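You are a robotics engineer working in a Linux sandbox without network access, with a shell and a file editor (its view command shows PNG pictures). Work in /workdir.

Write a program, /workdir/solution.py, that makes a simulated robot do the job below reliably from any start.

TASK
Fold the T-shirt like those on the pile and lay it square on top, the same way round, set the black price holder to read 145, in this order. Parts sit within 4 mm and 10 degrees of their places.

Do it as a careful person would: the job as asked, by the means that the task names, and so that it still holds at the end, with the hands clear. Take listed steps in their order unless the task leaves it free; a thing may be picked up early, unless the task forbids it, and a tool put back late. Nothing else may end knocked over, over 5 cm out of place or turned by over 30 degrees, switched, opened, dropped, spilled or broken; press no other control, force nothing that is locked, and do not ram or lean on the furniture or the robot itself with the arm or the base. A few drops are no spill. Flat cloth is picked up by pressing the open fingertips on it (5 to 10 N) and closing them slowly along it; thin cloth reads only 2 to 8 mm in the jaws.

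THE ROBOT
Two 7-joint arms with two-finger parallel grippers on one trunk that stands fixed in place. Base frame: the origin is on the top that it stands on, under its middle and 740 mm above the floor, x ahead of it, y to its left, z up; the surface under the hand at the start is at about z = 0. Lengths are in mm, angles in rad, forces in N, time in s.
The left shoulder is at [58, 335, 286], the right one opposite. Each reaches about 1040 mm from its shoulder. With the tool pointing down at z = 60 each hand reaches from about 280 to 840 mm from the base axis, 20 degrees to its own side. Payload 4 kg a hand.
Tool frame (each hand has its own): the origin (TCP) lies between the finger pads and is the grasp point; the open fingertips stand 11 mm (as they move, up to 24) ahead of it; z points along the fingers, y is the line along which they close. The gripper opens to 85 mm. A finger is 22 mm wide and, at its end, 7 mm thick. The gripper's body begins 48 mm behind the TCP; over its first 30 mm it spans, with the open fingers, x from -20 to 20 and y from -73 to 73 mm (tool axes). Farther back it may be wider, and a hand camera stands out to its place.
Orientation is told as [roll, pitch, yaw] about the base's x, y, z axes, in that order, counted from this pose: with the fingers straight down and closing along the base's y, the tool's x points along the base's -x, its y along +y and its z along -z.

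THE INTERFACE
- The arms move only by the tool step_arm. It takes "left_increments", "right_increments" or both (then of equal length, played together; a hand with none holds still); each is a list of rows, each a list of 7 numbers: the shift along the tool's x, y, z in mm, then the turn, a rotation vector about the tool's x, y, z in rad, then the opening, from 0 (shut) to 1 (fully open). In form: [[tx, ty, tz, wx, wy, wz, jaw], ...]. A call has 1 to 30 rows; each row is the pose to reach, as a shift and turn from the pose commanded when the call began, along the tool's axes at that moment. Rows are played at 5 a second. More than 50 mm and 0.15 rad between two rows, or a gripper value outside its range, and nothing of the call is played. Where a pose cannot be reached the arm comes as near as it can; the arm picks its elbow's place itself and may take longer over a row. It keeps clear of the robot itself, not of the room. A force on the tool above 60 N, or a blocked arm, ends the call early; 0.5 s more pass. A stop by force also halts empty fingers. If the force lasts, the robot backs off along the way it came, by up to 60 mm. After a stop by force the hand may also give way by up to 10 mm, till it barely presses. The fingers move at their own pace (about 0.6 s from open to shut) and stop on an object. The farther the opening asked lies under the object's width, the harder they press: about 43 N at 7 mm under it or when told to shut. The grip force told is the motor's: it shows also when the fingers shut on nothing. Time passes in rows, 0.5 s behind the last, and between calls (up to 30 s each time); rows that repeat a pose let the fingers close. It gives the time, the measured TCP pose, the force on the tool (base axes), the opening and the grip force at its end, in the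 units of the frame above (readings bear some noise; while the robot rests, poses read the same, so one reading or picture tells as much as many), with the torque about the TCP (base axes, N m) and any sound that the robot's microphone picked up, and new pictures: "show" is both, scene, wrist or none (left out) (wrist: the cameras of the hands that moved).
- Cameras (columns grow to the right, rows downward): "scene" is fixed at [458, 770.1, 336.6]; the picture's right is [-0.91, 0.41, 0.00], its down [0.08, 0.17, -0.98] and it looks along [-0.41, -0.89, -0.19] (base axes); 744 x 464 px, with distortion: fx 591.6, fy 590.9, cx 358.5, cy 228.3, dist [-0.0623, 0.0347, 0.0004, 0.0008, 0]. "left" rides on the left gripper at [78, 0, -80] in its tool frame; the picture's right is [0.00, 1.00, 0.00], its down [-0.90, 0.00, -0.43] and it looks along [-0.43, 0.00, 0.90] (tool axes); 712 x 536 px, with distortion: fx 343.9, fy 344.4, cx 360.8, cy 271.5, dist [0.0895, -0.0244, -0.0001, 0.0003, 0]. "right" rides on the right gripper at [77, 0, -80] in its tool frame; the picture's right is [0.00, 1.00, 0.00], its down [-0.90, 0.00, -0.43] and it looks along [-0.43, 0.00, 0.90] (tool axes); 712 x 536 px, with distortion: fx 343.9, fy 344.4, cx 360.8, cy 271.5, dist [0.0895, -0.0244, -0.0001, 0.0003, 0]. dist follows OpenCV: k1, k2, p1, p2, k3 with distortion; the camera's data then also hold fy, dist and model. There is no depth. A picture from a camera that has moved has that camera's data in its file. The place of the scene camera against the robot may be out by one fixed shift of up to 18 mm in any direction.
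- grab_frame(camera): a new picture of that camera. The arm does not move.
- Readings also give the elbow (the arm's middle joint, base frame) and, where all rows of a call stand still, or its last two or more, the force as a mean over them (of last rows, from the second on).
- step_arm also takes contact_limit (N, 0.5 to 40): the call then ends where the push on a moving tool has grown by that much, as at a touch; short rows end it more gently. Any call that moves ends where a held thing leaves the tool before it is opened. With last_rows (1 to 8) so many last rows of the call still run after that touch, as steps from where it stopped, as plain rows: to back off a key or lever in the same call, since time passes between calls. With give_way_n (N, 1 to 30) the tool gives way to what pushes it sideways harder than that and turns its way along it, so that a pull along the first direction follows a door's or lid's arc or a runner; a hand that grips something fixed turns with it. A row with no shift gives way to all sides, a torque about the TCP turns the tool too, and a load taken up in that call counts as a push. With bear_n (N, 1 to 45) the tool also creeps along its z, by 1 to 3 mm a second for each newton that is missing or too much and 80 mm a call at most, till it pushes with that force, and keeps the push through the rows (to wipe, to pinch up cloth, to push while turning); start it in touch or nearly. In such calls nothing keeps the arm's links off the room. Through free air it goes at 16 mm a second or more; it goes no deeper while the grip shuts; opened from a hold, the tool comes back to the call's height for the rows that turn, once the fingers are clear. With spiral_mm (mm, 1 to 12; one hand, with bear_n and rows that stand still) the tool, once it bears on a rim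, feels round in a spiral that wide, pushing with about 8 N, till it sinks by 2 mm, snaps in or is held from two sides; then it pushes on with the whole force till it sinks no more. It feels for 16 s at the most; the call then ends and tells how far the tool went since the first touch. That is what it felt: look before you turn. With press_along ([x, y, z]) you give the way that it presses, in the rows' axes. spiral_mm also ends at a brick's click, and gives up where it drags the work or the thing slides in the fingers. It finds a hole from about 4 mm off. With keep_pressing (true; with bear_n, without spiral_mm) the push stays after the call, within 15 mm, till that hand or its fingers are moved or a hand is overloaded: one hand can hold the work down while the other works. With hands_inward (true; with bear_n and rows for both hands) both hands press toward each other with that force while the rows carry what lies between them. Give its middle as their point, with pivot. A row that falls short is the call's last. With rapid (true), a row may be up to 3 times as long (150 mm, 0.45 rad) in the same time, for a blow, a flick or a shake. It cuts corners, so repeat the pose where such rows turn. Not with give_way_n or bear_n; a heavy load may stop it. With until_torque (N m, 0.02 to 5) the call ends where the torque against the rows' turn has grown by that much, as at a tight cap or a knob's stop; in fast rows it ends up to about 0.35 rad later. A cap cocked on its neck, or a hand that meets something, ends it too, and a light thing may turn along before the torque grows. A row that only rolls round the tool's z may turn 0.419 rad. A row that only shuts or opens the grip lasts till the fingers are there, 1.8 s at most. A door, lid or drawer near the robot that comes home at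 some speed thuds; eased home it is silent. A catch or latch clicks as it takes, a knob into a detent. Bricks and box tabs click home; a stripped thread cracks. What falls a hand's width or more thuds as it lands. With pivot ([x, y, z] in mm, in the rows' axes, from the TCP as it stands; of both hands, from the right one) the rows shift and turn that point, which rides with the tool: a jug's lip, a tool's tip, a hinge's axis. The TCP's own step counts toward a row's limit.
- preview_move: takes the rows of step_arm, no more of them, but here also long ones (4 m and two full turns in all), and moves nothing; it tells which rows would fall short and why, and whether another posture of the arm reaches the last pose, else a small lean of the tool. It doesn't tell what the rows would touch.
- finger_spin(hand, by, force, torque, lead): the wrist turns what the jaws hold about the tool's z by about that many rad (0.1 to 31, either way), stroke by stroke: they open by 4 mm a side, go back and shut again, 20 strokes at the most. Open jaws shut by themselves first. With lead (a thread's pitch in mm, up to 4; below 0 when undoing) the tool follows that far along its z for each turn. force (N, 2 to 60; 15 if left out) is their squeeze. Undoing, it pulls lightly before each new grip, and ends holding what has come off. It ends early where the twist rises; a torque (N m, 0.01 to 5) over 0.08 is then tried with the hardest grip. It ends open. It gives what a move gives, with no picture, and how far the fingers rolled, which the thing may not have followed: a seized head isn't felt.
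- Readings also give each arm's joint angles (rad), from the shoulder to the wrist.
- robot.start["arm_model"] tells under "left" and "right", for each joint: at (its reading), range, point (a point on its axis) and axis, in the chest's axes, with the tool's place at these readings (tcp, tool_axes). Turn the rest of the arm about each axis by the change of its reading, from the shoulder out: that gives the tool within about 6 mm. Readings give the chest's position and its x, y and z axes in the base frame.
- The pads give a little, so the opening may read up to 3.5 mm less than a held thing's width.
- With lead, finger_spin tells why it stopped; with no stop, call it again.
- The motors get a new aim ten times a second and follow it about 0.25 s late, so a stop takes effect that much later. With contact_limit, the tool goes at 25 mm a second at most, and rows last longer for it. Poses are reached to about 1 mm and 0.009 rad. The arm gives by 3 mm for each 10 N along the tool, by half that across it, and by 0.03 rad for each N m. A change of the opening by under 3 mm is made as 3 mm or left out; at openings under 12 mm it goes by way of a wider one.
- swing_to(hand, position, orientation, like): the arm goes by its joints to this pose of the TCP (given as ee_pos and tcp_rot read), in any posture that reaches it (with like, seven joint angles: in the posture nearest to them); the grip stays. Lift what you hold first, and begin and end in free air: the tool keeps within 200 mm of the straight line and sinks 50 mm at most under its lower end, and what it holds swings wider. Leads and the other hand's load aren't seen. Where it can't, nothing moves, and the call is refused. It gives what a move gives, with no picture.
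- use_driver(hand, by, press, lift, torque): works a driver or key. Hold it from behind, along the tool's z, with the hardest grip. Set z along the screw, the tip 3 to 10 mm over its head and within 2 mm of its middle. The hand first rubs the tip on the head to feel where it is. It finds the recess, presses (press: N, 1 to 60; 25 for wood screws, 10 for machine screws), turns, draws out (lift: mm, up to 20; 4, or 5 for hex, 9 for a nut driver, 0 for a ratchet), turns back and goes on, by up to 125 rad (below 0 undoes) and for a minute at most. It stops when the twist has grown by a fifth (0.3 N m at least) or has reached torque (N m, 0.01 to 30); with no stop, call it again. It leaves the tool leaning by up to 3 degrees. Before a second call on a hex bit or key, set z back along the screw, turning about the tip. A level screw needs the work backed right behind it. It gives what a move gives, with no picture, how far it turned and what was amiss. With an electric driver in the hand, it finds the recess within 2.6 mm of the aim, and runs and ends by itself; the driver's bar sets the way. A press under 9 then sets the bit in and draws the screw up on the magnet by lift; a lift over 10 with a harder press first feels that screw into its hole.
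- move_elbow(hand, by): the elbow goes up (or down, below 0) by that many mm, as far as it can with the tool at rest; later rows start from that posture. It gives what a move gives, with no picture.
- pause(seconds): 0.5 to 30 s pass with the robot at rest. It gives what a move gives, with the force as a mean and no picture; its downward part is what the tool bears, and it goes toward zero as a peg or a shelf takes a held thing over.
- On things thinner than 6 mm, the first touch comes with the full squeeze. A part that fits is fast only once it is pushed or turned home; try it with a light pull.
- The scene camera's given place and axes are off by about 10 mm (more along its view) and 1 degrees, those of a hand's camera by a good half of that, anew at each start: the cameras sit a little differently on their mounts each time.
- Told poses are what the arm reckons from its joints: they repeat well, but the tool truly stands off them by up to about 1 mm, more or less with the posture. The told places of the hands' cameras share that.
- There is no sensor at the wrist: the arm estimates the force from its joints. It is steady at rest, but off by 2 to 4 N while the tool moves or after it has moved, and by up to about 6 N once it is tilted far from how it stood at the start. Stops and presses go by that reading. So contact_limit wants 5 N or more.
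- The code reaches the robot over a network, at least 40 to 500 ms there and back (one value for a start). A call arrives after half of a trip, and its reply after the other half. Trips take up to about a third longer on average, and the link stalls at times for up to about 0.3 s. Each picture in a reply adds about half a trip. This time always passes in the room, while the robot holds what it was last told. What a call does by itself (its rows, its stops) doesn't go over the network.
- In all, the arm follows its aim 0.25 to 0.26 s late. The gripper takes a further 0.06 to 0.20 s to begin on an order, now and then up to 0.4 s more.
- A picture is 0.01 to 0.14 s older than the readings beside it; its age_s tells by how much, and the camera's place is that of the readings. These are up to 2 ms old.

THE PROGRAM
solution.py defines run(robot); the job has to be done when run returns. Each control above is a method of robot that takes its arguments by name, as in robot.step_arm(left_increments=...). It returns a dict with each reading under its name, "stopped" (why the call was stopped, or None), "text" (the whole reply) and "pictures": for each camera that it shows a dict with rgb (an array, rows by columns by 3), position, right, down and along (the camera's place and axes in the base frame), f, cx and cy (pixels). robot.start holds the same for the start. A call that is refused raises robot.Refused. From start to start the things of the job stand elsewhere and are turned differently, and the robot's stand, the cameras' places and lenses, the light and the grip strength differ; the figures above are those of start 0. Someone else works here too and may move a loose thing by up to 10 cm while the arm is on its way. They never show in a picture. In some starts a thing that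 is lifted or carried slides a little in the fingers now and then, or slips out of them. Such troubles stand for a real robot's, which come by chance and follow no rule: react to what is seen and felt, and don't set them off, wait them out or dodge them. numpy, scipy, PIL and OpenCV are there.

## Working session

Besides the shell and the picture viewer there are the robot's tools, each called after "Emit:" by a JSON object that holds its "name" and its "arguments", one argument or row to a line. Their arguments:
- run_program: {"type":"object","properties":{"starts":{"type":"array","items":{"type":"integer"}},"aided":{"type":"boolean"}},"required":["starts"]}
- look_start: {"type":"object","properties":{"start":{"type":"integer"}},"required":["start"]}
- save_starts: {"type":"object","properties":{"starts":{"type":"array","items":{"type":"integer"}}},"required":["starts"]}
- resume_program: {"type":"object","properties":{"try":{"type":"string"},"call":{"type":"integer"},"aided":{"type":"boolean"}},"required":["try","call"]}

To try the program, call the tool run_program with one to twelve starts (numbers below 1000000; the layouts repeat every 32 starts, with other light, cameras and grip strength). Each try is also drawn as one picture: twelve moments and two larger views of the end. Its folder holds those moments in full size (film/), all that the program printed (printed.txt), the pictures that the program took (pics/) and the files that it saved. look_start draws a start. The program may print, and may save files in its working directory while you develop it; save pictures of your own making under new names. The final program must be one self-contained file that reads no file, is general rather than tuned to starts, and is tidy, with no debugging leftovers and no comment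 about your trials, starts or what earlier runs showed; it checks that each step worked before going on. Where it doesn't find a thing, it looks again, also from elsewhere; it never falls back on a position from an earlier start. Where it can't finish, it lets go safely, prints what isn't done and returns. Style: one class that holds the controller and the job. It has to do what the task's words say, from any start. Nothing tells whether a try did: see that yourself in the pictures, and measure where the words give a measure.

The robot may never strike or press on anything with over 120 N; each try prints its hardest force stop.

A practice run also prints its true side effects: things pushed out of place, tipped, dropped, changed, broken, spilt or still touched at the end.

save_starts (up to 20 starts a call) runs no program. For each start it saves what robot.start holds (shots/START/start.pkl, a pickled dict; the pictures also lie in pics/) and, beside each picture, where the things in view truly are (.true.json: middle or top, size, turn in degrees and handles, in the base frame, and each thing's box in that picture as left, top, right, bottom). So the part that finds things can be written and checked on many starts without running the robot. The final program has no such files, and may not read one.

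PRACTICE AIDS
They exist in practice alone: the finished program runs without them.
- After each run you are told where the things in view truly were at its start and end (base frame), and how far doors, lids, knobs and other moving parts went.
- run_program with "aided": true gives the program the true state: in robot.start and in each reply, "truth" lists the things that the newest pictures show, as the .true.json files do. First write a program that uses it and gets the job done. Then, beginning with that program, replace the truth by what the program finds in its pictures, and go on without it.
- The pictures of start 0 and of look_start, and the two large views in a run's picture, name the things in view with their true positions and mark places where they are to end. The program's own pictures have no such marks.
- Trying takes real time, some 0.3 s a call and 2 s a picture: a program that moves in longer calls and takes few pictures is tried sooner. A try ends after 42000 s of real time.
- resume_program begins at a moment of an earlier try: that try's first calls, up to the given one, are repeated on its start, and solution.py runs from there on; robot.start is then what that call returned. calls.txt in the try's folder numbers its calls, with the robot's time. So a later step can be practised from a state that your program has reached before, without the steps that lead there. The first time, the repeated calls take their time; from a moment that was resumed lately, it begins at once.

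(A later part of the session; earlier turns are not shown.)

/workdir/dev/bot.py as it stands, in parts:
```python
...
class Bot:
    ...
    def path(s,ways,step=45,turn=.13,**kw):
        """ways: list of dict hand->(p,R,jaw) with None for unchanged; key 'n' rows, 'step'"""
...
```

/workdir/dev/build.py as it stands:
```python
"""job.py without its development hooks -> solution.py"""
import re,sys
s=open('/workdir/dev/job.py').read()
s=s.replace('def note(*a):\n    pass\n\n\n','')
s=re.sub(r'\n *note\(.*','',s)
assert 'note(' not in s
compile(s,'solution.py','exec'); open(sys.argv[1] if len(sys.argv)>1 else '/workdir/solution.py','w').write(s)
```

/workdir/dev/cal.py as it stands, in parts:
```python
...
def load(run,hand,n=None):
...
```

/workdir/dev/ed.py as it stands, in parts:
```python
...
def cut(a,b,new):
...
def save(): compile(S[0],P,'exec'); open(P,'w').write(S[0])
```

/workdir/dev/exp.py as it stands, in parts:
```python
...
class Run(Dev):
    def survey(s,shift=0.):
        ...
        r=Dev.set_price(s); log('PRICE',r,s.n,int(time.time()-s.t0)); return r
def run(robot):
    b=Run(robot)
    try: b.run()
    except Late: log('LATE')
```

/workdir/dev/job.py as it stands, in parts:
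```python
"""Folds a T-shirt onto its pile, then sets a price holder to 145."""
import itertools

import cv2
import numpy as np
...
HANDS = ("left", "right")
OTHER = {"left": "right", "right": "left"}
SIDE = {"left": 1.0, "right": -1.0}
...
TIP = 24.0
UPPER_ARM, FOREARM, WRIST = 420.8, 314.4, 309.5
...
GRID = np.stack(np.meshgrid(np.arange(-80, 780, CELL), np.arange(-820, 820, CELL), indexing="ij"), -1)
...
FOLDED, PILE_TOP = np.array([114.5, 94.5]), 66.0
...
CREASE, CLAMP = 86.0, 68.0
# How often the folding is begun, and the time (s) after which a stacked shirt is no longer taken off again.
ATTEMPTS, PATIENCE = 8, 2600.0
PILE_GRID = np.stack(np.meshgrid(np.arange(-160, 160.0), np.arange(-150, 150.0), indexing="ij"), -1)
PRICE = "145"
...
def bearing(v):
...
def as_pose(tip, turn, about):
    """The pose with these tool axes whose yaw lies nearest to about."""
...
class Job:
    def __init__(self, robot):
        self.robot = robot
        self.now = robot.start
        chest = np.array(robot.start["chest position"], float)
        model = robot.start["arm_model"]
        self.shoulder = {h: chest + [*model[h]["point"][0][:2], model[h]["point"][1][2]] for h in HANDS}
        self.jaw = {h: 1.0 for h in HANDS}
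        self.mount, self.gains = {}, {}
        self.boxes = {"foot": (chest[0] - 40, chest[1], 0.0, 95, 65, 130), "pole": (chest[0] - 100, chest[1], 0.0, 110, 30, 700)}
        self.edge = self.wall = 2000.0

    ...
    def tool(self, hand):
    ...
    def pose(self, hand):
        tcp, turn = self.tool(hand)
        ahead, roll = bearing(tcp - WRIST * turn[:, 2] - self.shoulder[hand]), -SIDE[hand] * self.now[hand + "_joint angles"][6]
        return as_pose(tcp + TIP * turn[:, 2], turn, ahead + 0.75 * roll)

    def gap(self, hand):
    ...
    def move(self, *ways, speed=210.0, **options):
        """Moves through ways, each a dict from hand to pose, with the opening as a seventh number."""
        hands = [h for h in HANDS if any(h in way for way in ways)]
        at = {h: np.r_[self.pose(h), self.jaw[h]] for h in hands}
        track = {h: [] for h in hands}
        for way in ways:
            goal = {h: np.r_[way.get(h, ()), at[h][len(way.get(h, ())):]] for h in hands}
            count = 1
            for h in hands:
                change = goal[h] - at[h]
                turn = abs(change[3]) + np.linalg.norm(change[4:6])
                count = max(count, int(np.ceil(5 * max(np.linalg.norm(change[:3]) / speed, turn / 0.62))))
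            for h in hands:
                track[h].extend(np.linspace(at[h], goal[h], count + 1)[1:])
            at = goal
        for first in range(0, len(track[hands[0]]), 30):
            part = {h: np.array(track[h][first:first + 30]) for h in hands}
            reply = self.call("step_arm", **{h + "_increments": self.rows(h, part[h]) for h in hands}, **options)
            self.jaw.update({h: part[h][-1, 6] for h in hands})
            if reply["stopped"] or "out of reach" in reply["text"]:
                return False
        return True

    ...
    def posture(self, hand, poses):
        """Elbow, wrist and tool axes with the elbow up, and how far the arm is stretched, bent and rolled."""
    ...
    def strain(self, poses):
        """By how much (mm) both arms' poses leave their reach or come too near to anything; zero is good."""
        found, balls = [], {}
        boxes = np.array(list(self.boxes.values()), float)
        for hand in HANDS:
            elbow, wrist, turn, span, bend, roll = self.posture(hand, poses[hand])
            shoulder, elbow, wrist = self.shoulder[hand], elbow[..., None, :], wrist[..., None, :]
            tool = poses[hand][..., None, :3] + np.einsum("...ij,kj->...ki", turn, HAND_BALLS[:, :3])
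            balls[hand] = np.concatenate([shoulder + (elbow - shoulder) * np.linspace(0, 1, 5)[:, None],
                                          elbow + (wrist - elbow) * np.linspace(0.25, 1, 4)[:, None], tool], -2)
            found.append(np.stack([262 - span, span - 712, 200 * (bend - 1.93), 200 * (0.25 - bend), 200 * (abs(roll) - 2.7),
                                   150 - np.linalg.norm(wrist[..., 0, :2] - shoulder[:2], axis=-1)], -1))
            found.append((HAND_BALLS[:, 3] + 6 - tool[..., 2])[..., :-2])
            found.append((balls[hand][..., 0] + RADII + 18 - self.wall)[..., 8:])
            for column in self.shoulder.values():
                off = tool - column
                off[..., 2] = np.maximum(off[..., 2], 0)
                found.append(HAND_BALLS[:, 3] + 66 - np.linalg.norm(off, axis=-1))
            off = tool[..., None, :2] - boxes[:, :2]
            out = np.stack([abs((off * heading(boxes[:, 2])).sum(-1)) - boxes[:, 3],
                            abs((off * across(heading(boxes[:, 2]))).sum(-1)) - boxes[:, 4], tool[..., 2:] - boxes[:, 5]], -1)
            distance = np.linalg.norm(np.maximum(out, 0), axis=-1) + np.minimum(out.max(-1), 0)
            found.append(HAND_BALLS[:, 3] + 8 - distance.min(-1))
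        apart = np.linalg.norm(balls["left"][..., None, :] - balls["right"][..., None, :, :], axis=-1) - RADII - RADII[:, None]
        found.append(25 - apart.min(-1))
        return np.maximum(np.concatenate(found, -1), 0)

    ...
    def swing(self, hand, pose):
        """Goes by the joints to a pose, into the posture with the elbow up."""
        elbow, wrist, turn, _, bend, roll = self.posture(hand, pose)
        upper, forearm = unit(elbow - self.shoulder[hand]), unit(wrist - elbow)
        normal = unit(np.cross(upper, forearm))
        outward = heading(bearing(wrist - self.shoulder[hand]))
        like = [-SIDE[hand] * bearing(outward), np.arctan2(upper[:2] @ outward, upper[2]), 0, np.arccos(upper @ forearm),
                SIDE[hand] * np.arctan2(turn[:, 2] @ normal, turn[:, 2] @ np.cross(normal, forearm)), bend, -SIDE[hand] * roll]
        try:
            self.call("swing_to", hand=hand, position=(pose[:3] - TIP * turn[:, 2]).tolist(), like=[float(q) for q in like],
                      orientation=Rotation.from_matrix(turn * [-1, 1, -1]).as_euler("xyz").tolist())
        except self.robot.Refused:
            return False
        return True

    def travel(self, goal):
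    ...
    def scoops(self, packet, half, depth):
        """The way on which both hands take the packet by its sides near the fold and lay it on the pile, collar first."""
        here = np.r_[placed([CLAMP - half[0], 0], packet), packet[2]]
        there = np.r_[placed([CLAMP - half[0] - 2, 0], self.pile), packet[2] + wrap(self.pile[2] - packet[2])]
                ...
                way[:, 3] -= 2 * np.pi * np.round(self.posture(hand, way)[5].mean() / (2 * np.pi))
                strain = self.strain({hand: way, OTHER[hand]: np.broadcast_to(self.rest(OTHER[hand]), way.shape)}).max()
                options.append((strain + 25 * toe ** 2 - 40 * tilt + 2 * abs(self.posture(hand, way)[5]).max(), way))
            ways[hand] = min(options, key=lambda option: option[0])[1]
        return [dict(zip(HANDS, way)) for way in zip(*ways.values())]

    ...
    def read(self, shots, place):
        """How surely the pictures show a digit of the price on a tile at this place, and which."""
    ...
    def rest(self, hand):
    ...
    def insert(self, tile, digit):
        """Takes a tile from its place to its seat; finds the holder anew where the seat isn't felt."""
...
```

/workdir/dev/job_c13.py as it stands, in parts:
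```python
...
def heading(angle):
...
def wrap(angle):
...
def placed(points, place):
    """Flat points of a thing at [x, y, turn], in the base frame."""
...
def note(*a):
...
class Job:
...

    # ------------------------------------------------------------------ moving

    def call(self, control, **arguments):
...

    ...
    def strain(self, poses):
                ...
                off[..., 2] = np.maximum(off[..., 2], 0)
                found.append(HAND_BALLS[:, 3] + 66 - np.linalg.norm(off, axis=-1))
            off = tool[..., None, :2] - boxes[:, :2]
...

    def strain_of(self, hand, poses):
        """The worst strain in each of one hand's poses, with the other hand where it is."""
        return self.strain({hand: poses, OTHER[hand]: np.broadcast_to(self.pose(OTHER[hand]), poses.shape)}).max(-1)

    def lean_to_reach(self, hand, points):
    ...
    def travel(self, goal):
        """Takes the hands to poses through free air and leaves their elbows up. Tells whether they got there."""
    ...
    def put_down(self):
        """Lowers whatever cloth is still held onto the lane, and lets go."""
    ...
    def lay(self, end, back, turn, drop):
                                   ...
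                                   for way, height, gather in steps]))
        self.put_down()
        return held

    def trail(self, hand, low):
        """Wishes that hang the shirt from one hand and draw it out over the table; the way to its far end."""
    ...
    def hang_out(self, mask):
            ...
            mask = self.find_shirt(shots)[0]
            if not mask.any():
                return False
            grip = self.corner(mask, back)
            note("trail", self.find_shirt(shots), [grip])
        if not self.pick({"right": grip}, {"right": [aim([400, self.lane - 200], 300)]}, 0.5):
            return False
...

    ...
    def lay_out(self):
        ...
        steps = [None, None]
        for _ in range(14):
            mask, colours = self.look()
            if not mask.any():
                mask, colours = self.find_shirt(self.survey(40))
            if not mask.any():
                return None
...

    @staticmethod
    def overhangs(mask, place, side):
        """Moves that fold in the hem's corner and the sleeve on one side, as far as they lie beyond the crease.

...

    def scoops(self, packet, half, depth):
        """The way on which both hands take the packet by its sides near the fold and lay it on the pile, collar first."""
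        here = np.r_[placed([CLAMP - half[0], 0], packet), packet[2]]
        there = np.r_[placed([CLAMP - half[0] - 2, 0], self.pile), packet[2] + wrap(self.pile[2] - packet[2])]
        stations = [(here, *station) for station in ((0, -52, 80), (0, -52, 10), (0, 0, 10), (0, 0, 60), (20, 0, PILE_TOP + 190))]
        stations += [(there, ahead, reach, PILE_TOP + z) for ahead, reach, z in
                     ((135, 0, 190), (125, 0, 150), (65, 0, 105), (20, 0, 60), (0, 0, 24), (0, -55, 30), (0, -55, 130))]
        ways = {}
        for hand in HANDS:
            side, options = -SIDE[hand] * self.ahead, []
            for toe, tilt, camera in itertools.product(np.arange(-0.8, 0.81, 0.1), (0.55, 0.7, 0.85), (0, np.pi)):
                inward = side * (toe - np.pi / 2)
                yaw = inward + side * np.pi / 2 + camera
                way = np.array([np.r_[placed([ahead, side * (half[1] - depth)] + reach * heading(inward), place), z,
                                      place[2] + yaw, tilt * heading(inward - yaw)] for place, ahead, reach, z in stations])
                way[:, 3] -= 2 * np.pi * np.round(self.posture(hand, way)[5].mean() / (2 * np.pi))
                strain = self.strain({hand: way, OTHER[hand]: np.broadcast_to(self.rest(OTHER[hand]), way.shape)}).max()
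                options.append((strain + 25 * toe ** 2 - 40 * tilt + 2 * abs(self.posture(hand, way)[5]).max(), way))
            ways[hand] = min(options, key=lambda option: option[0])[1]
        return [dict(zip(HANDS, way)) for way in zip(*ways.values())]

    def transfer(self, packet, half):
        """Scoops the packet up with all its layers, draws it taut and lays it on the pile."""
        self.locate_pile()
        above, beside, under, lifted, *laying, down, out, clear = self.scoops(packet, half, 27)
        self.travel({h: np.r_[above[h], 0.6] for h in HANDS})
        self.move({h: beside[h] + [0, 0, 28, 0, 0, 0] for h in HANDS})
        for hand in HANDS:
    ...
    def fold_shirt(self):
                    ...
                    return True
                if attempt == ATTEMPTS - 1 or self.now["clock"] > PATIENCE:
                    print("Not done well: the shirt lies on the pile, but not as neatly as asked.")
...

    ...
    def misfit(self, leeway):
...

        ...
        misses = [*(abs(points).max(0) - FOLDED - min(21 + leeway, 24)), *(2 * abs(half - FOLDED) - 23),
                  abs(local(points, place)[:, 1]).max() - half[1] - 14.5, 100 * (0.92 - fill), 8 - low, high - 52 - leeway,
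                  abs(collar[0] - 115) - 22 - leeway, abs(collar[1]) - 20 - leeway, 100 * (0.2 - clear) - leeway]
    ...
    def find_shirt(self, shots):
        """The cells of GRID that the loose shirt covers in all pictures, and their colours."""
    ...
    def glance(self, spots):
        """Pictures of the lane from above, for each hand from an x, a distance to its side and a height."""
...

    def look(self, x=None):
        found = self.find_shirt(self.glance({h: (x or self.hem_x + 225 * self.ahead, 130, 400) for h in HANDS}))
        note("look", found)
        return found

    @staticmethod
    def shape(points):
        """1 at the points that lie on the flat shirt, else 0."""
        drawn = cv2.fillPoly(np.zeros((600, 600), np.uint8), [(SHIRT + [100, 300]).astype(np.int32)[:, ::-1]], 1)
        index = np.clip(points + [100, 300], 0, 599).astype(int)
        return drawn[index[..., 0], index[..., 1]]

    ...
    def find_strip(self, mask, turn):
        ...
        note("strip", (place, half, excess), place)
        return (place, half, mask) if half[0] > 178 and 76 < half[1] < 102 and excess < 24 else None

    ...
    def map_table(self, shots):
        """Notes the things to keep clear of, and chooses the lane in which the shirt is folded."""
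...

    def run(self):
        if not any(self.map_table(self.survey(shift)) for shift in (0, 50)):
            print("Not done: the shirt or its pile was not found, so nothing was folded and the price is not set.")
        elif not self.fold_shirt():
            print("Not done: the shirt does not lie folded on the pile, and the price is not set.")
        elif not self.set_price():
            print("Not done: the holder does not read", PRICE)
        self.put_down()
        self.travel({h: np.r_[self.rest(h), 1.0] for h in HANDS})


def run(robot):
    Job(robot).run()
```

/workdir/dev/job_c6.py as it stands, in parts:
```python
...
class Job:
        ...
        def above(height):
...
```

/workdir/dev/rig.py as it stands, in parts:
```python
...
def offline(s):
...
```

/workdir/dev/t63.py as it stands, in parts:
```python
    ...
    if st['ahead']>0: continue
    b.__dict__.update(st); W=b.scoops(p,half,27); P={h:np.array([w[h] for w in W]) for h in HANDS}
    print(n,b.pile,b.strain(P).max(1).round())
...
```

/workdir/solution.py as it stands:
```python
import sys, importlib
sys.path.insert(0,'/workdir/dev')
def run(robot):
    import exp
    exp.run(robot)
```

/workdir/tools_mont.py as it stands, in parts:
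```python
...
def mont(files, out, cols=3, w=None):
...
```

```bash
cd /workdir/dev; cat ed.py; python3 t60.py > /tmp/t60_old.txt; python3 - <<'E'
import re
s=open('job.py').read()
def rep(a,b):
    global s
    assert s.count(a)==1,(s.count(a),a); s=s.replace(a,b)
rep('import itertools\n','import itertools\nimport time\n')
rep('''# How often the folding is begun, and the time (s) after which a stacked shirt is no longer taken off again.
ATTEMPTS, PATIENCE = 8, 2600.0''','''# How often the folding is begun at most, and the real time (s) that the whole job may take.
ATTEMPTS, TIME_ALLOWED = 8, 42000.0''')
rep('''        self.now = robot.start
''','''        self.now, self.began = robot.start, time.monotonic()
''')
rep('''        self.mount, self.gains = {}, {}
''','''        self.yaw = {h: bearing(self.tool(h)[0] - self.shoulder[h]) - SIDE[h] * self.now[h + "_joint angles"][6] for h in HANDS}
        self.mount, self.gains = {}, {}
''')
rep('''        tcp, turn = self.tool(hand)
        ahead, roll = bearing(tcp - WRIST * turn[:, 2] - self.shoulder[hand]), -SIDE[hand] * self.now[hand + "_joint angles"][6]
        return as_pose(tcp + TIP * turn[:, 2], turn, ahead + 0.75 * roll)
''','''        """The hand's pose. Its yaw counts whole turns, as the wrist's roll is limited."""
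        tcp, turn = self.tool(hand)
        return as_pose(tcp + TIP * turn[:, 2], turn, self.yaw[hand])
''')
rep('''            self.jaw.update({h: part[h][-1, 6] for h in hands})
''','''            self.jaw.update({h: part[h][-1, 6] for h in hands})
            self.yaw.update({h: (part[h][:, 3].min() + part[h][:, 3].max()) / 2 for h in hands})
''')
rep('''        except self.robot.Refused:
            return False
        return True
''','''        except self.robot.Refused:
            return
        self.yaw[hand] = pose[3]
''')
rep('''            found.append(np.stack([262 - span, span - 712, 200 * (bend - 1.93), 200 * (0.25 - bend), 200 * (abs(roll) - 2.7),
                                   150 - np.linalg.norm(wrist[..., 0, :2] - shoulder[:2], axis=-1)], -1))
''','''            outward = wrist[..., 0, :2] - shoulder[:2]
            angles = bend - 1.93, 0.25 - bend, abs(roll) - 2.7, abs(poses[hand][..., 3] - bearing(outward)) - 3.1
            found.append(200 * np.stack(angles, -1))
            found.append(np.stack([262 - span, span - 712, 150 - np.linalg.norm(outward, axis=-1)], -1))
''')
rep('''                strain = self.strain({hand: way, OTHER[hand]: np.broadcast_to(self.rest(OTHER[hand]), way.shape)}).max()
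                options.append((strain + 25 * toe ** 2 - 40 * tilt + 2 * abs(self.posture(hand, way)[5]).max(), way))
''','''                tried = np.array([way, way - [14, 0, 0, 0, 0, 0]])
                strain = self.strain({hand: tried, OTHER[hand]: np.broadcast_to(self.rest(OTHER[hand]), tried.shape)})
                roll = abs(self.posture(hand, way)[5]).max()
                options.append((strain.max((0, 2)).sum() + 25 * toe ** 2 - 40 * tilt + 2 * roll, way))
''')
open('job.py','w').write(s)
E
python3 t60.py > /tmp/t60_new.txt; paste -d'\n' /tmp/t60_old.txt /tmp/t60_new.txt | sed -E 's/ j5 [^ ]+ bend[^ ]+//g; s/ ab[^ ]+//g' | paste - - | sed 's/toe//g;s/tilt//g;s/roll/r/g'
```

```text
"""tiny editing helpers for job.py"""
P='/workdir/dev/job.py'; S=[open(P).read()]
def cut(a,b,new):
    s=S[0]; assert s.count(a)==1,(a,s.count(a)); i=s.index(a); j=s.index(b,i+1) if b else len(s); S[0]=s[:i]+new+s[j:]
def rep(a,b):
    assert S[0].count(a)==1,(a,S[0].count(a)); S[0]=S[0].replace(a,b)
def save(): compile(S[0],P,'exec'); open(P,'w').write(S[0])
322 l +0.5 0.55 r-0.5,-1.0 r +0.0 0.85 r+1.5,+1.0 6	322 l +0.6 0.55 r-0.5,-1.0 r +0.0 0.70 r+1.5,+0.8 2
324 l +0.8 0.70 r-0.7,-1.1 r +0.4 0.85 r+1.4,+1.3 6	324 l +0.8 0.55 r-0.5,-1.0 r +0.4 0.70 r+1.4,+1.0 3
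324 l +0.8 0.70 r-0.8,-1.1 r +0.2 0.70 r+1.4,+1.2 19	324 l +0.2 0.55 r-0.7,-0.9 r +0.2 0.70 r+1.4,+1.2 40
325 l +0.1 0.55 r-0.6,-0.8 r +0.5 0.85 r+1.4,+1.2 8	325 l +0.1 0.55 r-0.6,-0.8 r +0.1 0.55 r+1.5,+0.7 8
326 l +0.1 0.70 r-1.1,-1.0 r +0.4 0.85 r+1.4,+1.4 6	326 l +0.1 0.55 r-0.6,-0.9 r +0.4 0.70 r+1.3,+1.1 2
327 l +0.5 0.70 r-0.9,-1.1 r +0.3 0.85 r+1.4,+0.9 6	327 l +0.6 0.70 r-0.8,-1.1 r +0.4 0.70 r+1.4,+0.7 2
327 l +0.3 0.85 r-1.0,-1.2 r +0.5 0.70 r+1.3,+0.7 6	327 l +0.2 0.70 r-0.8,-1.1 r +0.2 0.55 r+1.3,+0.5 3
330 l +0.8 0.85 r-1.0,-1.2 r +0.1 0.85 r+1.5,+1.4 6	330 l -0.1 0.55 r-1.1,-0.9 r +0.1 0.70 r+1.4,+1.1 11
333 l +0.4 0.70 r-0.8,-1.1 r +0.2 0.85 r+1.4,+1.1 7	333 l +0.5 0.70 r-0.8,-1.1 r +0.3 0.70 r+1.3,+0.8 2
336 l +0.2 0.85 r-1.2,-1.3 r +0.0 0.85 r+1.4,+0.9 6	336 l +0.2 0.70 r-0.9,-1.1 r +0.0 0.70 r+1.3,+0.7 2
341 l -0.3 0.85 r-1.3,-0.2 r +0.0 0.85 r+1.8,+1.5 10	341 l -0.4 0.85 r-1.2,-0.1 r -0.1 0.70 r+1.7,+1.5 12
341 l -0.3 0.85 r-0.8,-0.2 r +0.0 0.85 r+1.1,+1.5 8	341 l -0.4 0.85 r-0.7,-0.2 r +0.0 0.70 r+1.0,+1.5 8
343 l +0.4 0.70 r-0.8,-1.0 r +0.3 0.85 r+1.4,+1.0 6	343 l +0.5 0.70 r-0.7,-1.0 r +0.3 0.70 r+1.3,+0.8 2
343 l +0.1 0.85 r-1.3,-1.2 r +0.6 0.85 r+1.4,+0.9 8	343 l +0.1 0.70 r-1.0,-1.0 r +0.6 0.70 r+1.4,+0.8 2
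347 l +0.4 0.85 r-1.0,-1.2 r +0.6 0.85 r+1.3,+0.9 6	347 l +0.4 0.70 r-0.8,-1.0 r +0.6 0.70 r+1.3,+0.8 2
347 l +0.4 0.85 r-1.0,-1.2 r +0.4 0.55 r+1.3,+0.6 6	347 l +0.4 0.70 r-0.8,-1.1 r +0.4 0.55 r+1.3,+0.6 2
347 l +0.6 0.70 r-0.8,-1.0 r +0.2 0.85 r+1.3,+0.9 6	347 l +0.6 0.70 r-0.8,-1.0 r +0.3 0.70 r+1.3,+0.7 2
384 l -0.2 0.85 r-0.9,-0.1 r +0.0 0.85 r+1.2,+1.4 20	384 l -0.2 0.85 r-0.9,-0.1 r +0.0 0.70 r+1.1,+1.4 20
384 l -0.0 0.85 r-1.5,-0.1 r +0.0 0.85 r+1.8,+1.4 6	384 l -0.1 0.85 r-1.4,-0.1 r -0.1 0.70 r+1.7,+1.4 11
387 l -0.0 0.85 r-1.7,-0.2 r +0.0 0.85 r+1.7,+1.4 13	387 l -0.2 0.85 r-1.5,-0.2 r +0.0 0.70 r+1.7,+1.4 20
389 l -0.3 0.55 r-0.8,-0.7 r +0.3 0.85 r+1.3,+1.4 12	389 l -0.2 0.55 r-0.7,-0.7 r +0.3 0.70 r+1.3,+1.1 15
389 l -0.4 0.85 r+1.6,+2.1 r +0.3 0.85 r+1.3,+1.4 17	389 l -0.2 0.55 r-0.8,-0.7 r +0.2 0.70 r+1.3,+1.2 20
393 l +0.6 0.85 r-0.8,-1.1 r +0.1 0.85 r+1.4,+0.8 6	393 l +0.6 0.70 r-0.7,-1.0 r -0.0 0.70 r+1.3,+0.7 2
396 l -0.0 0.55 r-0.8,-0.9 r +0.5 0.85 r+1.3,+1.3 13	396 l +0.1 0.55 r-0.6,-0.9 r +0.5 0.70 r+1.3,+1.0 19
401 l +0.5 0.70 r-0.7,-1.2 r +0.1 0.85 r+1.4,+0.8 6	401 l +0.6 0.70 r-0.7,-1.2 r +0.0 0.70 r+1.3,+0.7 2
403 l +0.0 0.85 r-1.1,-1.3 r -0.5 0.85 r-1.3,-1.8 12	403 l +0.0 0.70 r-0.7,-1.0 r -0.4 0.55 r+1.5,+0.4 8
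412 l +0.3 0.85 r-1.0,-1.2 r +0.3 0.85 r+1.4,+0.8 7	412 l +0.3 0.70 r-0.8,-1.1 r +0.4 0.70 r+1.3,+0.7 2
414 l +0.3 0.85 r-1.0,-1.3 r +0.5 0.85 r+1.3,+0.9 6	414 l +0.3 0.70 r-0.7,-1.1 r -0.1 0.55 r+1.4,+0.5 2
415 l +0.1 0.85 r-1.2,-1.1 r +0.3 0.85 r+1.3,+1.1 7	415 l +0.1 0.70 r-0.9,-1.0 r +0.4 0.70 r+1.3,+0.8 2
```

```bash
cd /workdir/dev; python3 - <<'E'
from ed import *
rep('''                tried = np.array([way, way - [14, 0, 0, 0, 0, 0]])
                strain = self.strain({hand: tried, OTHER[hand]: np.broadcast_to(self.rest(OTHER[hand]), tried.shape)})
                roll = abs(self.posture(hand, way)[5]).max()
                options.append((strain.max((0, 2)).sum() + 25 * toe ** 2 - 40 * tilt + 2 * roll, way))
''','''                strain = self.strain({hand: way, OTHER[hand]: np.broadcast_to(self.rest(OTHER[hand]), way.shape)})
                taking, laying, roll = strain[:5].max(), strain[5:].max(), abs(self.posture(hand, way)[5]).max()
                options.append((1.2 * taking + laying + 25 * toe ** 2 - 45 * tilt + 2 * roll, way))
''')
rep('HAND_BALLS[:, 3] + 66 -','HAND_BALLS[:, 3] + 74 -')
save()
E
python3 t60.py > /tmp/t60_new.txt; paste -d'\n' /tmp/t60_old.txt /tmp/t60_new.txt | sed -E 's/ j5 [^ ]+ bend[^ ]+//g; s/ ab[^ ]+//g;s/ roll[^ ]+//g' | paste - - | sed 's/toe//g;s/tilt//g' | awk -F'\t' '$1!=$2'; sed -i 's/b.__dict__.update(st); W=/b.__dict__.update(st); b.pile=b.pile-[10,0,0]; b.boxes["pile"]=(*b.pile,*b.boxes["pile"][3:]); W=/' t63.py; python3 t63.py | cut -c1-120
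```

```text
322 l +0.5 0.55 r +0.0 0.85 6	322 l +0.5 0.55 r +0.1 0.85 6
324 l +0.8 0.70 r +0.4 0.85 6	324 l +0.8 0.70 r +0.3 0.70 5
325 l +0.1 0.55 r +0.5 0.85 8	325 l +0.1 0.55 r +0.5 0.70 8
326 l +0.1 0.70 r +0.4 0.85 6	326 l +0.1 0.70 r +0.4 0.70 3
327 l +0.3 0.85 r +0.5 0.70 6	327 l +0.2 0.70 r +0.1 0.55 2
330 l +0.8 0.85 r +0.1 0.85 6	330 l +0.8 0.70 r +0.1 0.85 6
333 l +0.4 0.70 r +0.2 0.85 7	333 l +0.5 0.70 r +0.2 0.70 2
336 l +0.2 0.85 r +0.0 0.85 6	336 l +0.1 0.70 r +0.0 0.70 2
341 l -0.3 0.85 r +0.0 0.85 10	341 l -0.4 0.85 r +0.0 0.85 12
341 l -0.3 0.85 r +0.0 0.85 8	341 l -0.4 0.85 r +0.0 0.85 8
343 l +0.4 0.70 r +0.3 0.85 6	343 l +0.5 0.70 r +0.3 0.70 2
343 l +0.1 0.85 r +0.6 0.85 8	343 l +0.1 0.70 r +0.6 0.70 2
347 l +0.4 0.85 r +0.6 0.85 6	347 l +0.3 0.70 r +0.6 0.70 2
347 l +0.4 0.85 r +0.4 0.55 6	347 l +0.3 0.70 r +0.4 0.55 2
347 l +0.6 0.70 r +0.2 0.85 6	347 l +0.6 0.70 r +0.2 0.70 2
384 l -0.0 0.85 r +0.0 0.85 6	384 l -0.0 0.85 r -0.1 0.70 6
387 l -0.0 0.85 r +0.0 0.85 13	387 l -0.1 0.85 r +0.0 0.85 6
389 l -0.3 0.55 r +0.3 0.85 12	389 l +0.8 0.55 r +0.3 0.70 2
389 l -0.4 0.85 r +0.3 0.85 17	389 l -0.3 0.55 r +0.2 0.70 12
393 l +0.6 0.85 r +0.1 0.85 6	393 l +0.6 0.70 r -0.0 0.70 2
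396 l -0.0 0.55 r +0.5 0.85 13	396 l -0.0 0.55 r +0.5 0.70 13
403 l +0.0 0.85 r -0.5 0.85 12	403 l +0.0 0.70 r -0.5 0.55 5
412 l +0.3 0.85 r +0.3 0.85 7	412 l +0.2 0.70 r +0.3 0.70 2
414 l +0.3 0.85 r +0.5 0.85 6	414 l +0.2 0.70 r +0.4 0.70 2
415 l +0.1 0.85 r +0.3 0.85 7	415 l +0.1 0.70 r +0.3 0.85 6
341 [ 119.54 -543.61   -0.19] [ 0.  2.  2.  0.  0.  8.  0.  0.  0. 15.  4.  4.]
   [  85.98 -477.9    90.     -0.59    0.     -0.85] elbow [158. -23. 492.] wrist [ 226. -270.  310.] min 33.0 (np.int64
   [ 116.74 -432.31   96.     -0.59    0.     -0.85] elbow [177.   1. 520.] wrist [ 257. -225.  316.] min 54.0 (np.int64
341 [ 119.54 -543.61   -0.19] [ 0.  2.  2.  0.  0.  3.  0.  0.  0. 14.  2.  2.]
   [  90.56 -470.79   90.     -0.59    0.     -0.85] elbow [161. -20. 497.] wrist [ 231. -263.  310.] min 37.0 (np.int64
   [ 121.32 -425.19   96.     -0.59    0.     -0.85] elbow [180.   4. 523.] wrist [ 261. -217.  316.] min 58.0 (np.int64
384 [ 210.08 -551.7    -0.21] [ 0.  2.  2.  0.  0. 15.  0.  0.  0.  6.  0.  0.]
   [ 176.83 -481.98   90.     -0.41    0.     -0.85] elbow [187. -13. 494.] wrist [ 276. -252.  310.] min 93.0 (np.int64
   [ 198.52 -431.44   96.     -0.41    0.     -0.85] elbow [201.  14. 524.] wrist [ 297. -201.  316.] min 108.0 (np.int6
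384 [ 210.08 -551.7    -0.21] [0. 2. 2. 0. 0. 6. 0. 0. 0. 6. 0. 0.]
   [ 186.25 -488.32   90.     -0.31    0.     -0.85] elbow [179. -12. 499.] wrist [ 262. -249.  310.] min 81.0 (np.int64
   [ 202.78 -435.87   96.     -0.31    0.     -0.85] elbow [190.  15. 532.] wrist [ 278. -197.  316.] min 102.0 (np.int6
387 [ 138.44 -540.05   -0.34] [0. 2. 2. 0. 0. 0. 0. 0. 0. 9. 0. 0.]
   [ 114.94 -468.72   90.     -0.44    0.     -0.85] elbow [156. -11. 513.] wrist [ 222. -242.  310.] min 39.0 (np.int64
   [ 138.43 -418.99   96.     -0.44    0.     -0.85] elbow [172.  15. 541.] wrist [ 245. -192.  316.] min 60.0 (np.int64
{'left': array([ 59.8, 330.1, 285.6]), 'right': array([  59.8, -329.9,  285.6])}
```

```bash
cd /workdir/dev; cat > t64.py <<'E'
from rig import *
job.note=lambda *a:None
C=pickle.load(open('scoop_cases.pkl','rb')); b=offline(1)
names=['bend+','bend-','roll','about','near','far','out']+[f'tab{i}' for i in range(10)]+[f'wall{i}' for i in range(13)]+[f'colL{i}' for i in range(12)]+[f'colR{i}' for i in range(12)]+[f'box{i}' for i in range(12)]
n,st,packet,half=[c for c in C if c[0]=='341'][0]; b.__dict__.update(st); b.pile=b.pile-[10,0,0]; b.boxes["pile"]=(*b.pile,*b.boxes["pile"][3:]); self=b; depth=27
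here = np.r_[placed([CLAMP - half[0], 0], packet), packet[2]]
there = np.r_[placed([CLAMP - half[0] - 2, 0], self.pile), packet[2] + wrap(self.pile[2] - packet[2])]
stations = [(here, *station) for station in ((0, -52, 80), (0, -52, 10), (0, 0, 10), (0, 0, 60), (20, 0, PILE_TOP + 190))]
stations += [(there, ahead, reach, PILE_TOP + z) for ahead, reach, z in ((135, 0, 190), (125, 0, 150), (65, 0, 105), (20, 0, 60), (0, 0, 24), (0, -55, 30), (0, -55, 130))]
hand='left'; side=-SIDE[hand]*self.ahead
for tilt in (.55,.7,.85):
  for toe in (-.2,-.4,-.5,-.6,-.8):
    camera=0; inward = side * (toe - np.pi / 2); yaw = inward + side * np.pi / 2 + camera
    way = np.array([np.r_[placed([ahead, side * (half[1] - depth)] + reach * heading(inward), place), z, place[2] + yaw, tilt * heading(inward - yaw)] for place, ahead, reach, z in stations])
    s=self.strain({hand: way, OTHER[hand]: np.broadcast_to(self.rest(OTHER[hand]), way.shape)})[:,:len(names)]
    print(tilt,toe,[(k,names[s[k].argmax()],round(s[k].max())) for k in range(12) if s[k].max()>3])
E
python3 t64.py
```

```text
0.55 -0.2 [(5, 'far', 42), (6, 'far', 25), (8, 'colR1', 16), (9, 'colR1', 38), (10, 'colR2', 38), (11, 'colR3', 32)]
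0.55 -0.4 [(5, 'far', 66), (6, 'far', 49), (7, 'far', 10), (9, 'colR1', 15), (10, 'colR2', 11), (11, 'colR3', 9)]
0.55 -0.5 [(5, 'far', 80), (6, 'far', 63), (7, 'far', 23), (9, 'colR2', 4)]
0.55 -0.6 [(5, 'far', 95), (6, 'far', 78), (7, 'far', 38), (8, 'far', 9)]
0.55 -0.8 [(5, 'far', 127), (6, 'far', 110), (7, 'far', 69), (8, 'far', 40), (9, 'far', 27), (10, 'far', 11), (11, 'far', 31)]
0.7 -0.2 [(5, 'far', 4), (8, 'colR1', 18), (9, 'colR1', 38), (10, 'colR2', 33), (11, 'colR3', 33)]
0.7 -0.4 [(5, 'far', 35), (6, 'far', 19), (9, 'colR2', 15), (10, 'colR3', 7), (11, 'colR3', 7)]
0.7 -0.5 [(5, 'far', 53), (6, 'far', 37), (9, 'colR2', 5)]
0.7 -0.6 [(5, 'far', 72), (6, 'far', 56), (7, 'far', 14)]
0.7 -0.8 [(5, 'far', 112), (6, 'far', 96), (7, 'far', 54), (8, 'far', 25), (9, 'far', 11), (11, 'far', 14)]
0.85 -0.2 [(8, 'colR2', 19), (9, 'colR2', 39), (10, 'colR3', 32), (11, 'colR3', 32)]
0.85 -0.4 [(5, 'far', 8), (9, 'colR2', 15), (10, 'colR3', 4), (11, 'colR3', 4)]
0.85 -0.5 [(5, 'far', 29), (6, 'far', 14), (9, 'box11', 6)]
0.85 -0.6 [(5, 'far', 52), (6, 'far', 37), (9, 'box11', 6)]
0.85 -0.8 [(5, 'far', 99), (6, 'far', 85), (7, 'far', 42), (8, 'far', 12), (9, 'box11', 6)]
```

```bash
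cd /workdir/dev; python3 - <<'E'
from ed import *
cut('''    def scoops(self, packet, half, depth):''','''    def transfer(''','''    def scoops(self, packet, half, depth):
        """The way on which both hands take the packet by its sides near the fold and lay it on the pile, collar first.

        Each hand may point aslant (toe) and turn a little more while it lays the packet down (swerve), to keep clear.
        """
        here = np.r_[placed([CLAMP - half[0], 0], packet), packet[2]]
        there = np.r_[placed([CLAMP - half[0] - 2, 0], self.pile), packet[2] + wrap(self.pile[2] - packet[2])]
        stations = [(here, *station) for station in ((0, -52, 80), (0, -52, 10), (0, 0, 10), (0, 0, 60), (20, 0, PILE_TOP + 190))]
        stations += [(there, ahead, reach, PILE_TOP + z) for ahead, reach, z in
                     ((135, 0, 190), (125, 0, 150), (65, 0, 105), (20, 0, 60), (0, 0, 24), (0, -55, 30), (0, -55, 130))]
        ways, late = {}, np.interp(range(len(stations)), (6, 9), (0, 1))
        choices = list(itertools.product(np.arange(-0.8, 0.81, 0.1), (0, -0.2, 0.2), (0.55, 0.7, 0.85), (0, np.pi)))
        for hand in HANDS:
            side, options = -SIDE[hand] * self.ahead, []
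            for toe, swerve, tilt, camera in choices:
                inwards, yaw = side * (toe + swerve * late - np.pi / 2), side * np.pi / 2 + camera
                way = np.array([np.r_[placed([ahead, side * (half[1] - depth)] + reach * heading(inward), place), z,
                                      place[2] + inward + yaw, tilt * heading(-yaw)]
                                for (place, ahead, reach, z), inward in zip(stations, inwards)])
                way[:, 3] -= 2 * np.pi * np.round(self.posture(hand, way)[5].mean() / (2 * np.pi))
                strain = self.strain_of(hand, way, self.rest(OTHER[hand]))
                cost = strain.max() + max(strain[9:].max(), 7) + 2 * abs(self.posture(hand, way)[5]).max()
                options.append((cost + 25 * toe ** 2 + 30 * abs(swerve) - 40 * tilt, way))
            ways[hand] = min(options, key=lambda option: option[0])[1]
        return [dict(zip(HANDS, way)) for way in zip(*ways.values())]

''')
rep('''    def strain_of(self, hand, poses):
        """The worst strain in each of one hand's poses, with the other hand where it is."""
        return self.strain({hand: poses, OTHER[hand]: np.broadcast_to(self.pose(OTHER[hand]), poses.shape)}).max(-1)
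''','''    def strain_of(self, hand, poses, other=None):
        """The worst strain in each of one hand's poses, with the other hand at a pose or else where it is."""
        other = self.pose(OTHER[hand]) if other is None else other
        return self.strain({hand: poses, OTHER[hand]: np.broadcast_to(other, poses.shape)}).max(-1)
''')
rep('''        self.travel({h: np.r_[above[h], 0.6] for h in HANDS})
''','''        if not self.travel({h: np.r_[above[h], 0.6] for h in HANDS}):
            return False
''')
rep("high - 52 - leeway","high - 55 - leeway")
rep("76 < half[1] < 102","73 < half[1] < 102")
rep('''                if attempt == ATTEMPTS - 1 or self.now["clock"] > PATIENCE:''','''                if attempt == ATTEMPTS - 1 or self.time_used() > 0.5:''')
rep('''            self.put_down()
            if self.now["clock"] > 1.3 * PATIENCE:
                break
''','''            self.put_down()
''')
rep('''        for _ in range(14):
            mask, colours = self.look()
''','''        for _ in range(14):
            if self.time_used() > 0.75:
                break
            mask, colours = self.look()
''')
rep('''    # ------------------------------------------------------------------ moving
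''','''    def time_used(self):
        return (time.monotonic() - self.began) / TIME_ALLOWED

    # ------------------------------------------------------------------ moving
''')
save()
E
python3 t60.py > /tmp/t60_new.txt; paste -d'\n' /tmp/t60_old.txt /tmp/t60_new.txt | sed -E 's/ j5 [^ ]+ bend[^ ]+//g; s/ ab[^ ]+//g' | paste - - | sed 's/toe//g;s/tilt//g;s/roll//g' | awk -F'\t' '$1!=$2'; time python3 t63.py | grep -v "^  " | cut -c1-120
```

```text
341 l -0.3 0.85 -1.3,-0.2 r +0.0 0.85 +1.8,+1.5 10	341 l -0.2 0.85 -1.4,-0.1 r +0.0 0.85 +1.8,+1.5 6
341 l -0.3 0.85 -0.8,-0.2 r +0.0 0.85 +1.1,+1.5 8	341 l -0.2 0.85 -0.8,-0.2 r +0.0 0.85 +1.1,+1.5 6
389 l -0.4 0.85 +1.6,+2.1 r +0.3 0.85 +1.3,+1.4 17	389 l -0.3 0.55 -0.9,-0.7 r +0.3 0.85 +1.3,+1.4 12
396 l -0.0 0.55 -0.8,-0.9 r +0.5 0.85 +1.3,+1.3 13	396 l +0.0 0.55 -0.8,-0.9 r +0.5 0.85 +1.3,+1.3 13
403 l +0.0 0.85 -1.1,-1.3 r -0.5 0.85 -1.3,-1.8 12	403 l +0.0 0.85 -1.1,-1.3 r -0.5 0.55 +1.6,+0.4 6
341 [ 119.54 -543.61   -0.19] [0. 2. 2. 0. 0. 0. 0. 0. 0. 6. 0. 0.]
341 [ 119.54 -543.61   -0.19] [0. 2. 2. 0. 0. 0. 0. 0. 0. 6. 0. 0.]
384 [ 210.08 -551.7    -0.21] [ 0.  2.  2.  0.  0. 15.  0.  0.  0.  6.  0.  0.]
384 [ 210.08 -551.7    -0.21] [0. 5. 2. 0. 0. 6. 0. 0. 0. 6. 0. 0.]
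387 [ 138.44 -540.05   -0.34] [0. 2. 2. 0. 0. 0. 0. 0. 0. 9. 0. 0.]
{'left': array([ 59.8, 330.1, 285.6]), 'right': array([  59.8, -329.9,  285.6])}
real	0m5.377s
user	0m5.489s
sys	0m0.073s
```

```bash
cd /workdir/dev; python3 - <<'E'
from ed import *
rep("strain.max() + max(strain[9:].max(), 7) +","strain.max() + 2 * max(strain[9:].max(), 7) +")
rep('''            if not mask.any():
                mask, colours = self.find_shirt(self.survey(40))
            if not mask.any():
                return None
''','')
cut('''    def look(self, x=None):''','''    @staticmethod
    def shape''','''    def look(self, x=None):
        """Finds the shirt from above the lane, or else from all over the table."""
        found = self.find_shirt(self.glance({h: (x or self.hem_x + 225 * self.ahead, 130, 400) for h in HANDS}))
        if not found[0].any():
            found = self.find_shirt(self.survey(40))
        note("look", found)
        if not found[0][GRID[..., 0] < self.edge - 6].any():
            raise LookupError("the shirt is no longer on the table")
        return found

''')
cut('''    def run(self):''','''

def run(robot)''','''    def run(self):
        undone = ["the shirt is not folded onto the pile", "the holder does not read " + PRICE]
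        try:
            if not any(self.map_table(self.survey(shift)) for shift in (0, 50)):
                raise LookupError("the shirt or its pile was not found")
            for step in (self.fold_shirt, self.set_price):
                if not step():
                    break
                undone.pop(0)
        except (LookupError, self.robot.Refused) as trouble:
            print("Stopped:", trouble)
        if undone:
            print("Not done:", ", and ".join(undone))
        self.put_down()
        self.travel({h: np.r_[self.rest(h), 1.0] for h in HANDS})
''')
save()
E
cd ..; python3 - <<'E'
import pickle,cv2,numpy as np
from tools_mont import mont
ims=[pickle.load(open(f'runs/055_start396/{n}.pkl','rb'))[0]['rgb'][...,::-1] for n in('m181_left','m182_right','m187_left','m188_right')]
ims+=[pickle.load(open(f'runs/055_start393/{n}.pkl','rb'))[0]['rgb'][...,::-1] for n in('m141_left','m142_right','m147_left','m148_right')]
mont(ims,'view/a.jpg',4,420)
for n in('m182_right','m188_right'):
    t=[t for t in pickle.load(open(f'runs/055_start396/{n}.pkl','rb'))[1] if t['name']=='blue t-shirt'][0]; print(t['own_corners'],t['neck'])
E
```

```text
[[313.0, -302.0, 17.0], [328.0, -209.0, 26.0], [429.0, -291.0, 60.0], [398.0, -268.0, 21.0]] [440.0, -261.0, 136.0]
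[[274.0, -312.0, 10.0], [285.0, -223.0, 12.0], [312.0, -319.0, 26.0], [250.0, -323.0, 4.0]] [257.0, -357.0, 27.0]
```

View /workdir/view/a.jpg

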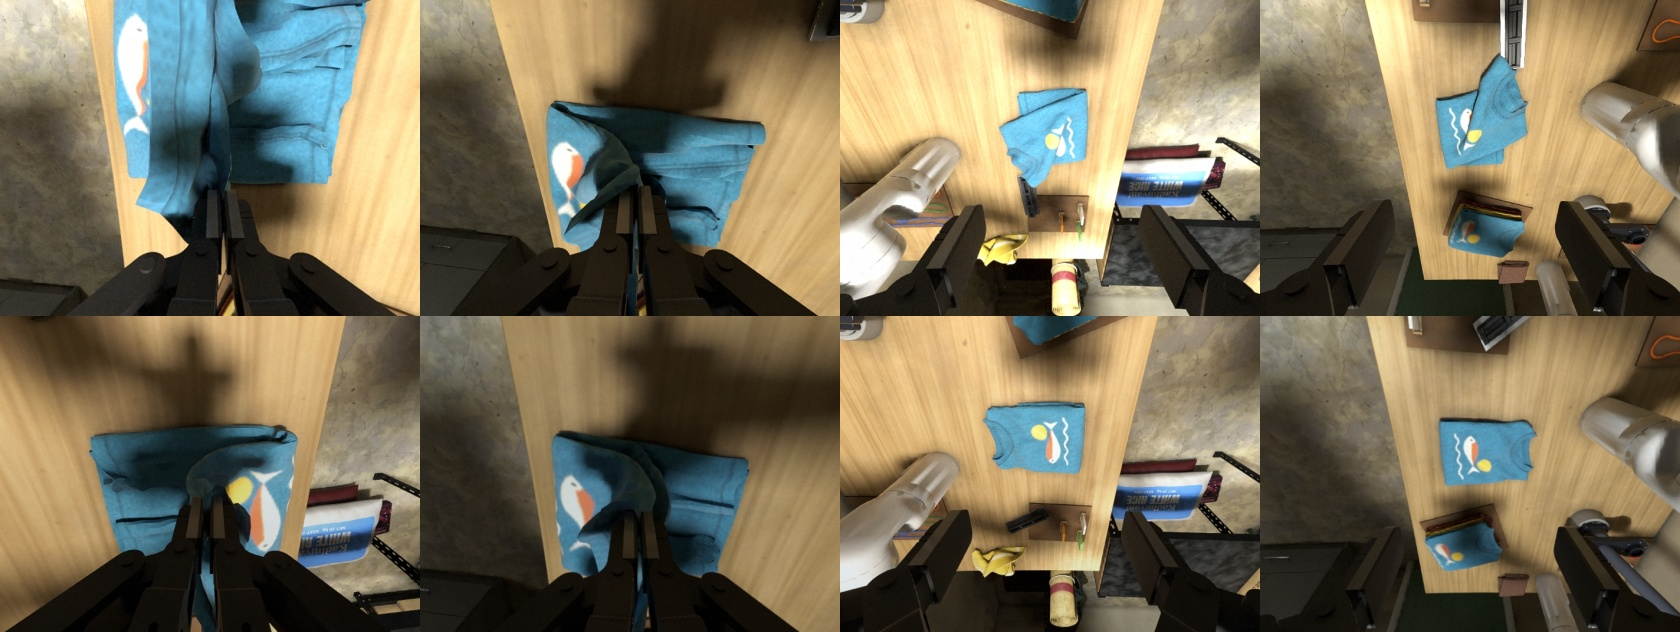

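```bash
cd /workdir/dev; grep -n "self.swing\|PATIENCE" job.py; awk 'length>130' job.py; python3 -m pyflakes job.py 2>&1 | head; cat > t65.py <<'E'
# replays a recorded run through the built file with a kinematic stand-in for the robot
import sys,glob,pickle,re,numpy as np,importlib.util
from scipy.spatial.transform import Rotation
sp=importlib.util.spec_from_file_location('sol','/tmp/sol.py'); S=importlib.util.module_from_spec(sp); sp.loader.exec_module(S)
class R:
    class Refused(Exception): pass
    def __init__(s,n): s.start=pickle.load(open(f'/workdir/shots/{n}/start.pkl','rb')); s.now=dict(s.start); s.n=0
    def step_arm(s,**k):
        s.now=dict(s.now,stopped=None,text='')
        for h in S.HANDS:
            if h+'_increments' in k:
                rows=np.array(k[h+'_increments']); r=rows[-1]; T=Rotation.from_euler('xyz',s.now[h+'_tcp_rot']).as_matrix()*[-1,1,-1]
                Q=Rotation.from_rotvec(np.r_[[[0,0,0]],rows[:,3:6]]); assert (Q[:-1].inv()*Q[1:]).magnitude().max()<.15
                s.now[h+'_ee_pos']=s.now[h+'_ee_pos']+T@r[:3]; s.now[h+'_tcp_rot']=Rotation.from_matrix(T@Rotation.from_rotvec(r[3:6]).as_matrix()*[-1,1,-1]).as_euler('xyz')
        return s.now
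    def swing_to(s,hand,position,orientation,like):
        s.now=dict(s.now); s.now[hand+'_ee_pos']=position; s.now[hand+'_tcp_rot']=orientation; return s.now
for n in (0,1,2,3,5):
    b=S.Job(R(n)); print([b.pose(h)[3].round(2) for h in S.HANDS],[round(b.now[h+'_joint angles'][6],2) for h in S.HANDS],end=' ')
    for y in (-2.9,2.9,0,3.3,-3.3):
        b.move({h:np.r_[b.rest(h)[:3],y,.2,.1] for h in S.HANDS}); assert all(abs(b.pose(h)[3]-y)<1e-6 for h in S.HANDS)
    b.swing('left',np.r_[b.rest('left')[:3],2.8,0,0]); print(b.pose('left')[3].round(2),round(b.time_used(),6))
E
python3 build.py /tmp/sol.py && python3 t65.py; python3 - <<'E'
import glob,pickle,numpy as np,sys
sys.path.insert(0,'/workdir/dev')
from job import *
class R: pass
bad=0;n=0;w=0
for f in glob.glob('/workdir/shots/*/start.pkl'):
    r=R(); r.start=pickle.load(open(f,'rb')); b=Job(r)
    for h in HANDS:
        n+=1; d=abs(b.posture(h,b.pose(h))[5]+SIDE[h]*b.now[h+'_joint angles'][6]); w=max(w,d)
print(n,w)
E
```

```text
395:                self.swing(hand, there[hand])
398:                self.swing(hand, there[hand])
python3.13: No module named pyflakes
[np.float64(-3.14), np.float64(3.14)] [2.69, 2.42] 2.8 0.0
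[np.float64(-3.14), np.float64(-3.14)] [2.47, -2.38] 2.8 0.0
[np.float64(-3.14), np.float64(-3.14)] [2.45, -2.46] 2.8 0.0
[np.float64(3.14), np.float64(3.14)] [-2.58, 2.37] 2.8 0.0
[np.float64(-3.14), np.float64(-3.14)] [2.37, -2.54] 2.8 0.0
64 0.5305010351171218
```

```bash
cd /workdir; python3 - <<'E'
import pickle
for s in (393,401):
    S,p,T=pickle.load(open(f'runs/055_start{s}/after1.pkl','rb'))
    for t in T:
        if t['name']=='blue t-shirt': print({k:v for k,v in t.items() if k not in('box','boxes')})
print([t for t in T if t['name']=='folded t-shirt'][-1])
E
cp dev/job.py dev/job_c14.py; python3 dev/build.py; wc solution.py; grep -c "note" solution.py
```

```text
{'name': 'blue t-shirt', 'centre': [398.0, 71.0, 85.0], 'corners': [[329.0, -47.0, 86.0], [515.0, 18.0, 95.0], [458.0, 184.0, 89.0], [259.0, 137.0, 69.0]], 'top_z': 115.0, 'own_corners': [[350.0, 25.0, 79.0], [333.0, 113.0, 79.0], [328.0, 38.0, 75.0], [417.0, 9.0, 84.0]], 'lies_open': 0.29, 'neck': [289.0, 25.0, 70.0]}
{'name': 'blue t-shirt', 'centre': [340.0, 115.0, 84.0], 'corners': [[289.0, -20.0, 74.0], [455.0, 61.0, 81.0], [392.0, 232.0, 88.0], [204.0, 166.0, 82.0]], 'top_z': 112.0, 'own_corners': [[292.0, 44.0, 80.0], [265.0, 159.0, 83.0], [295.0, 80.0, 95.0], [321.0, 106.0, 73.0]], 'lies_open': 0.29, 'neck': [240.0, 61.0, 70.0]}
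{'name': 'folded t-shirt', 'centre': [323.0, 121.0, 16.0], 'size': [189.0, 229.0, 21.0], 'yaw': 111.0, 'tilt': 0, 'foot_top_z': [4.0, 28.0]}
 1573 11456 90552 solution.py
1
```

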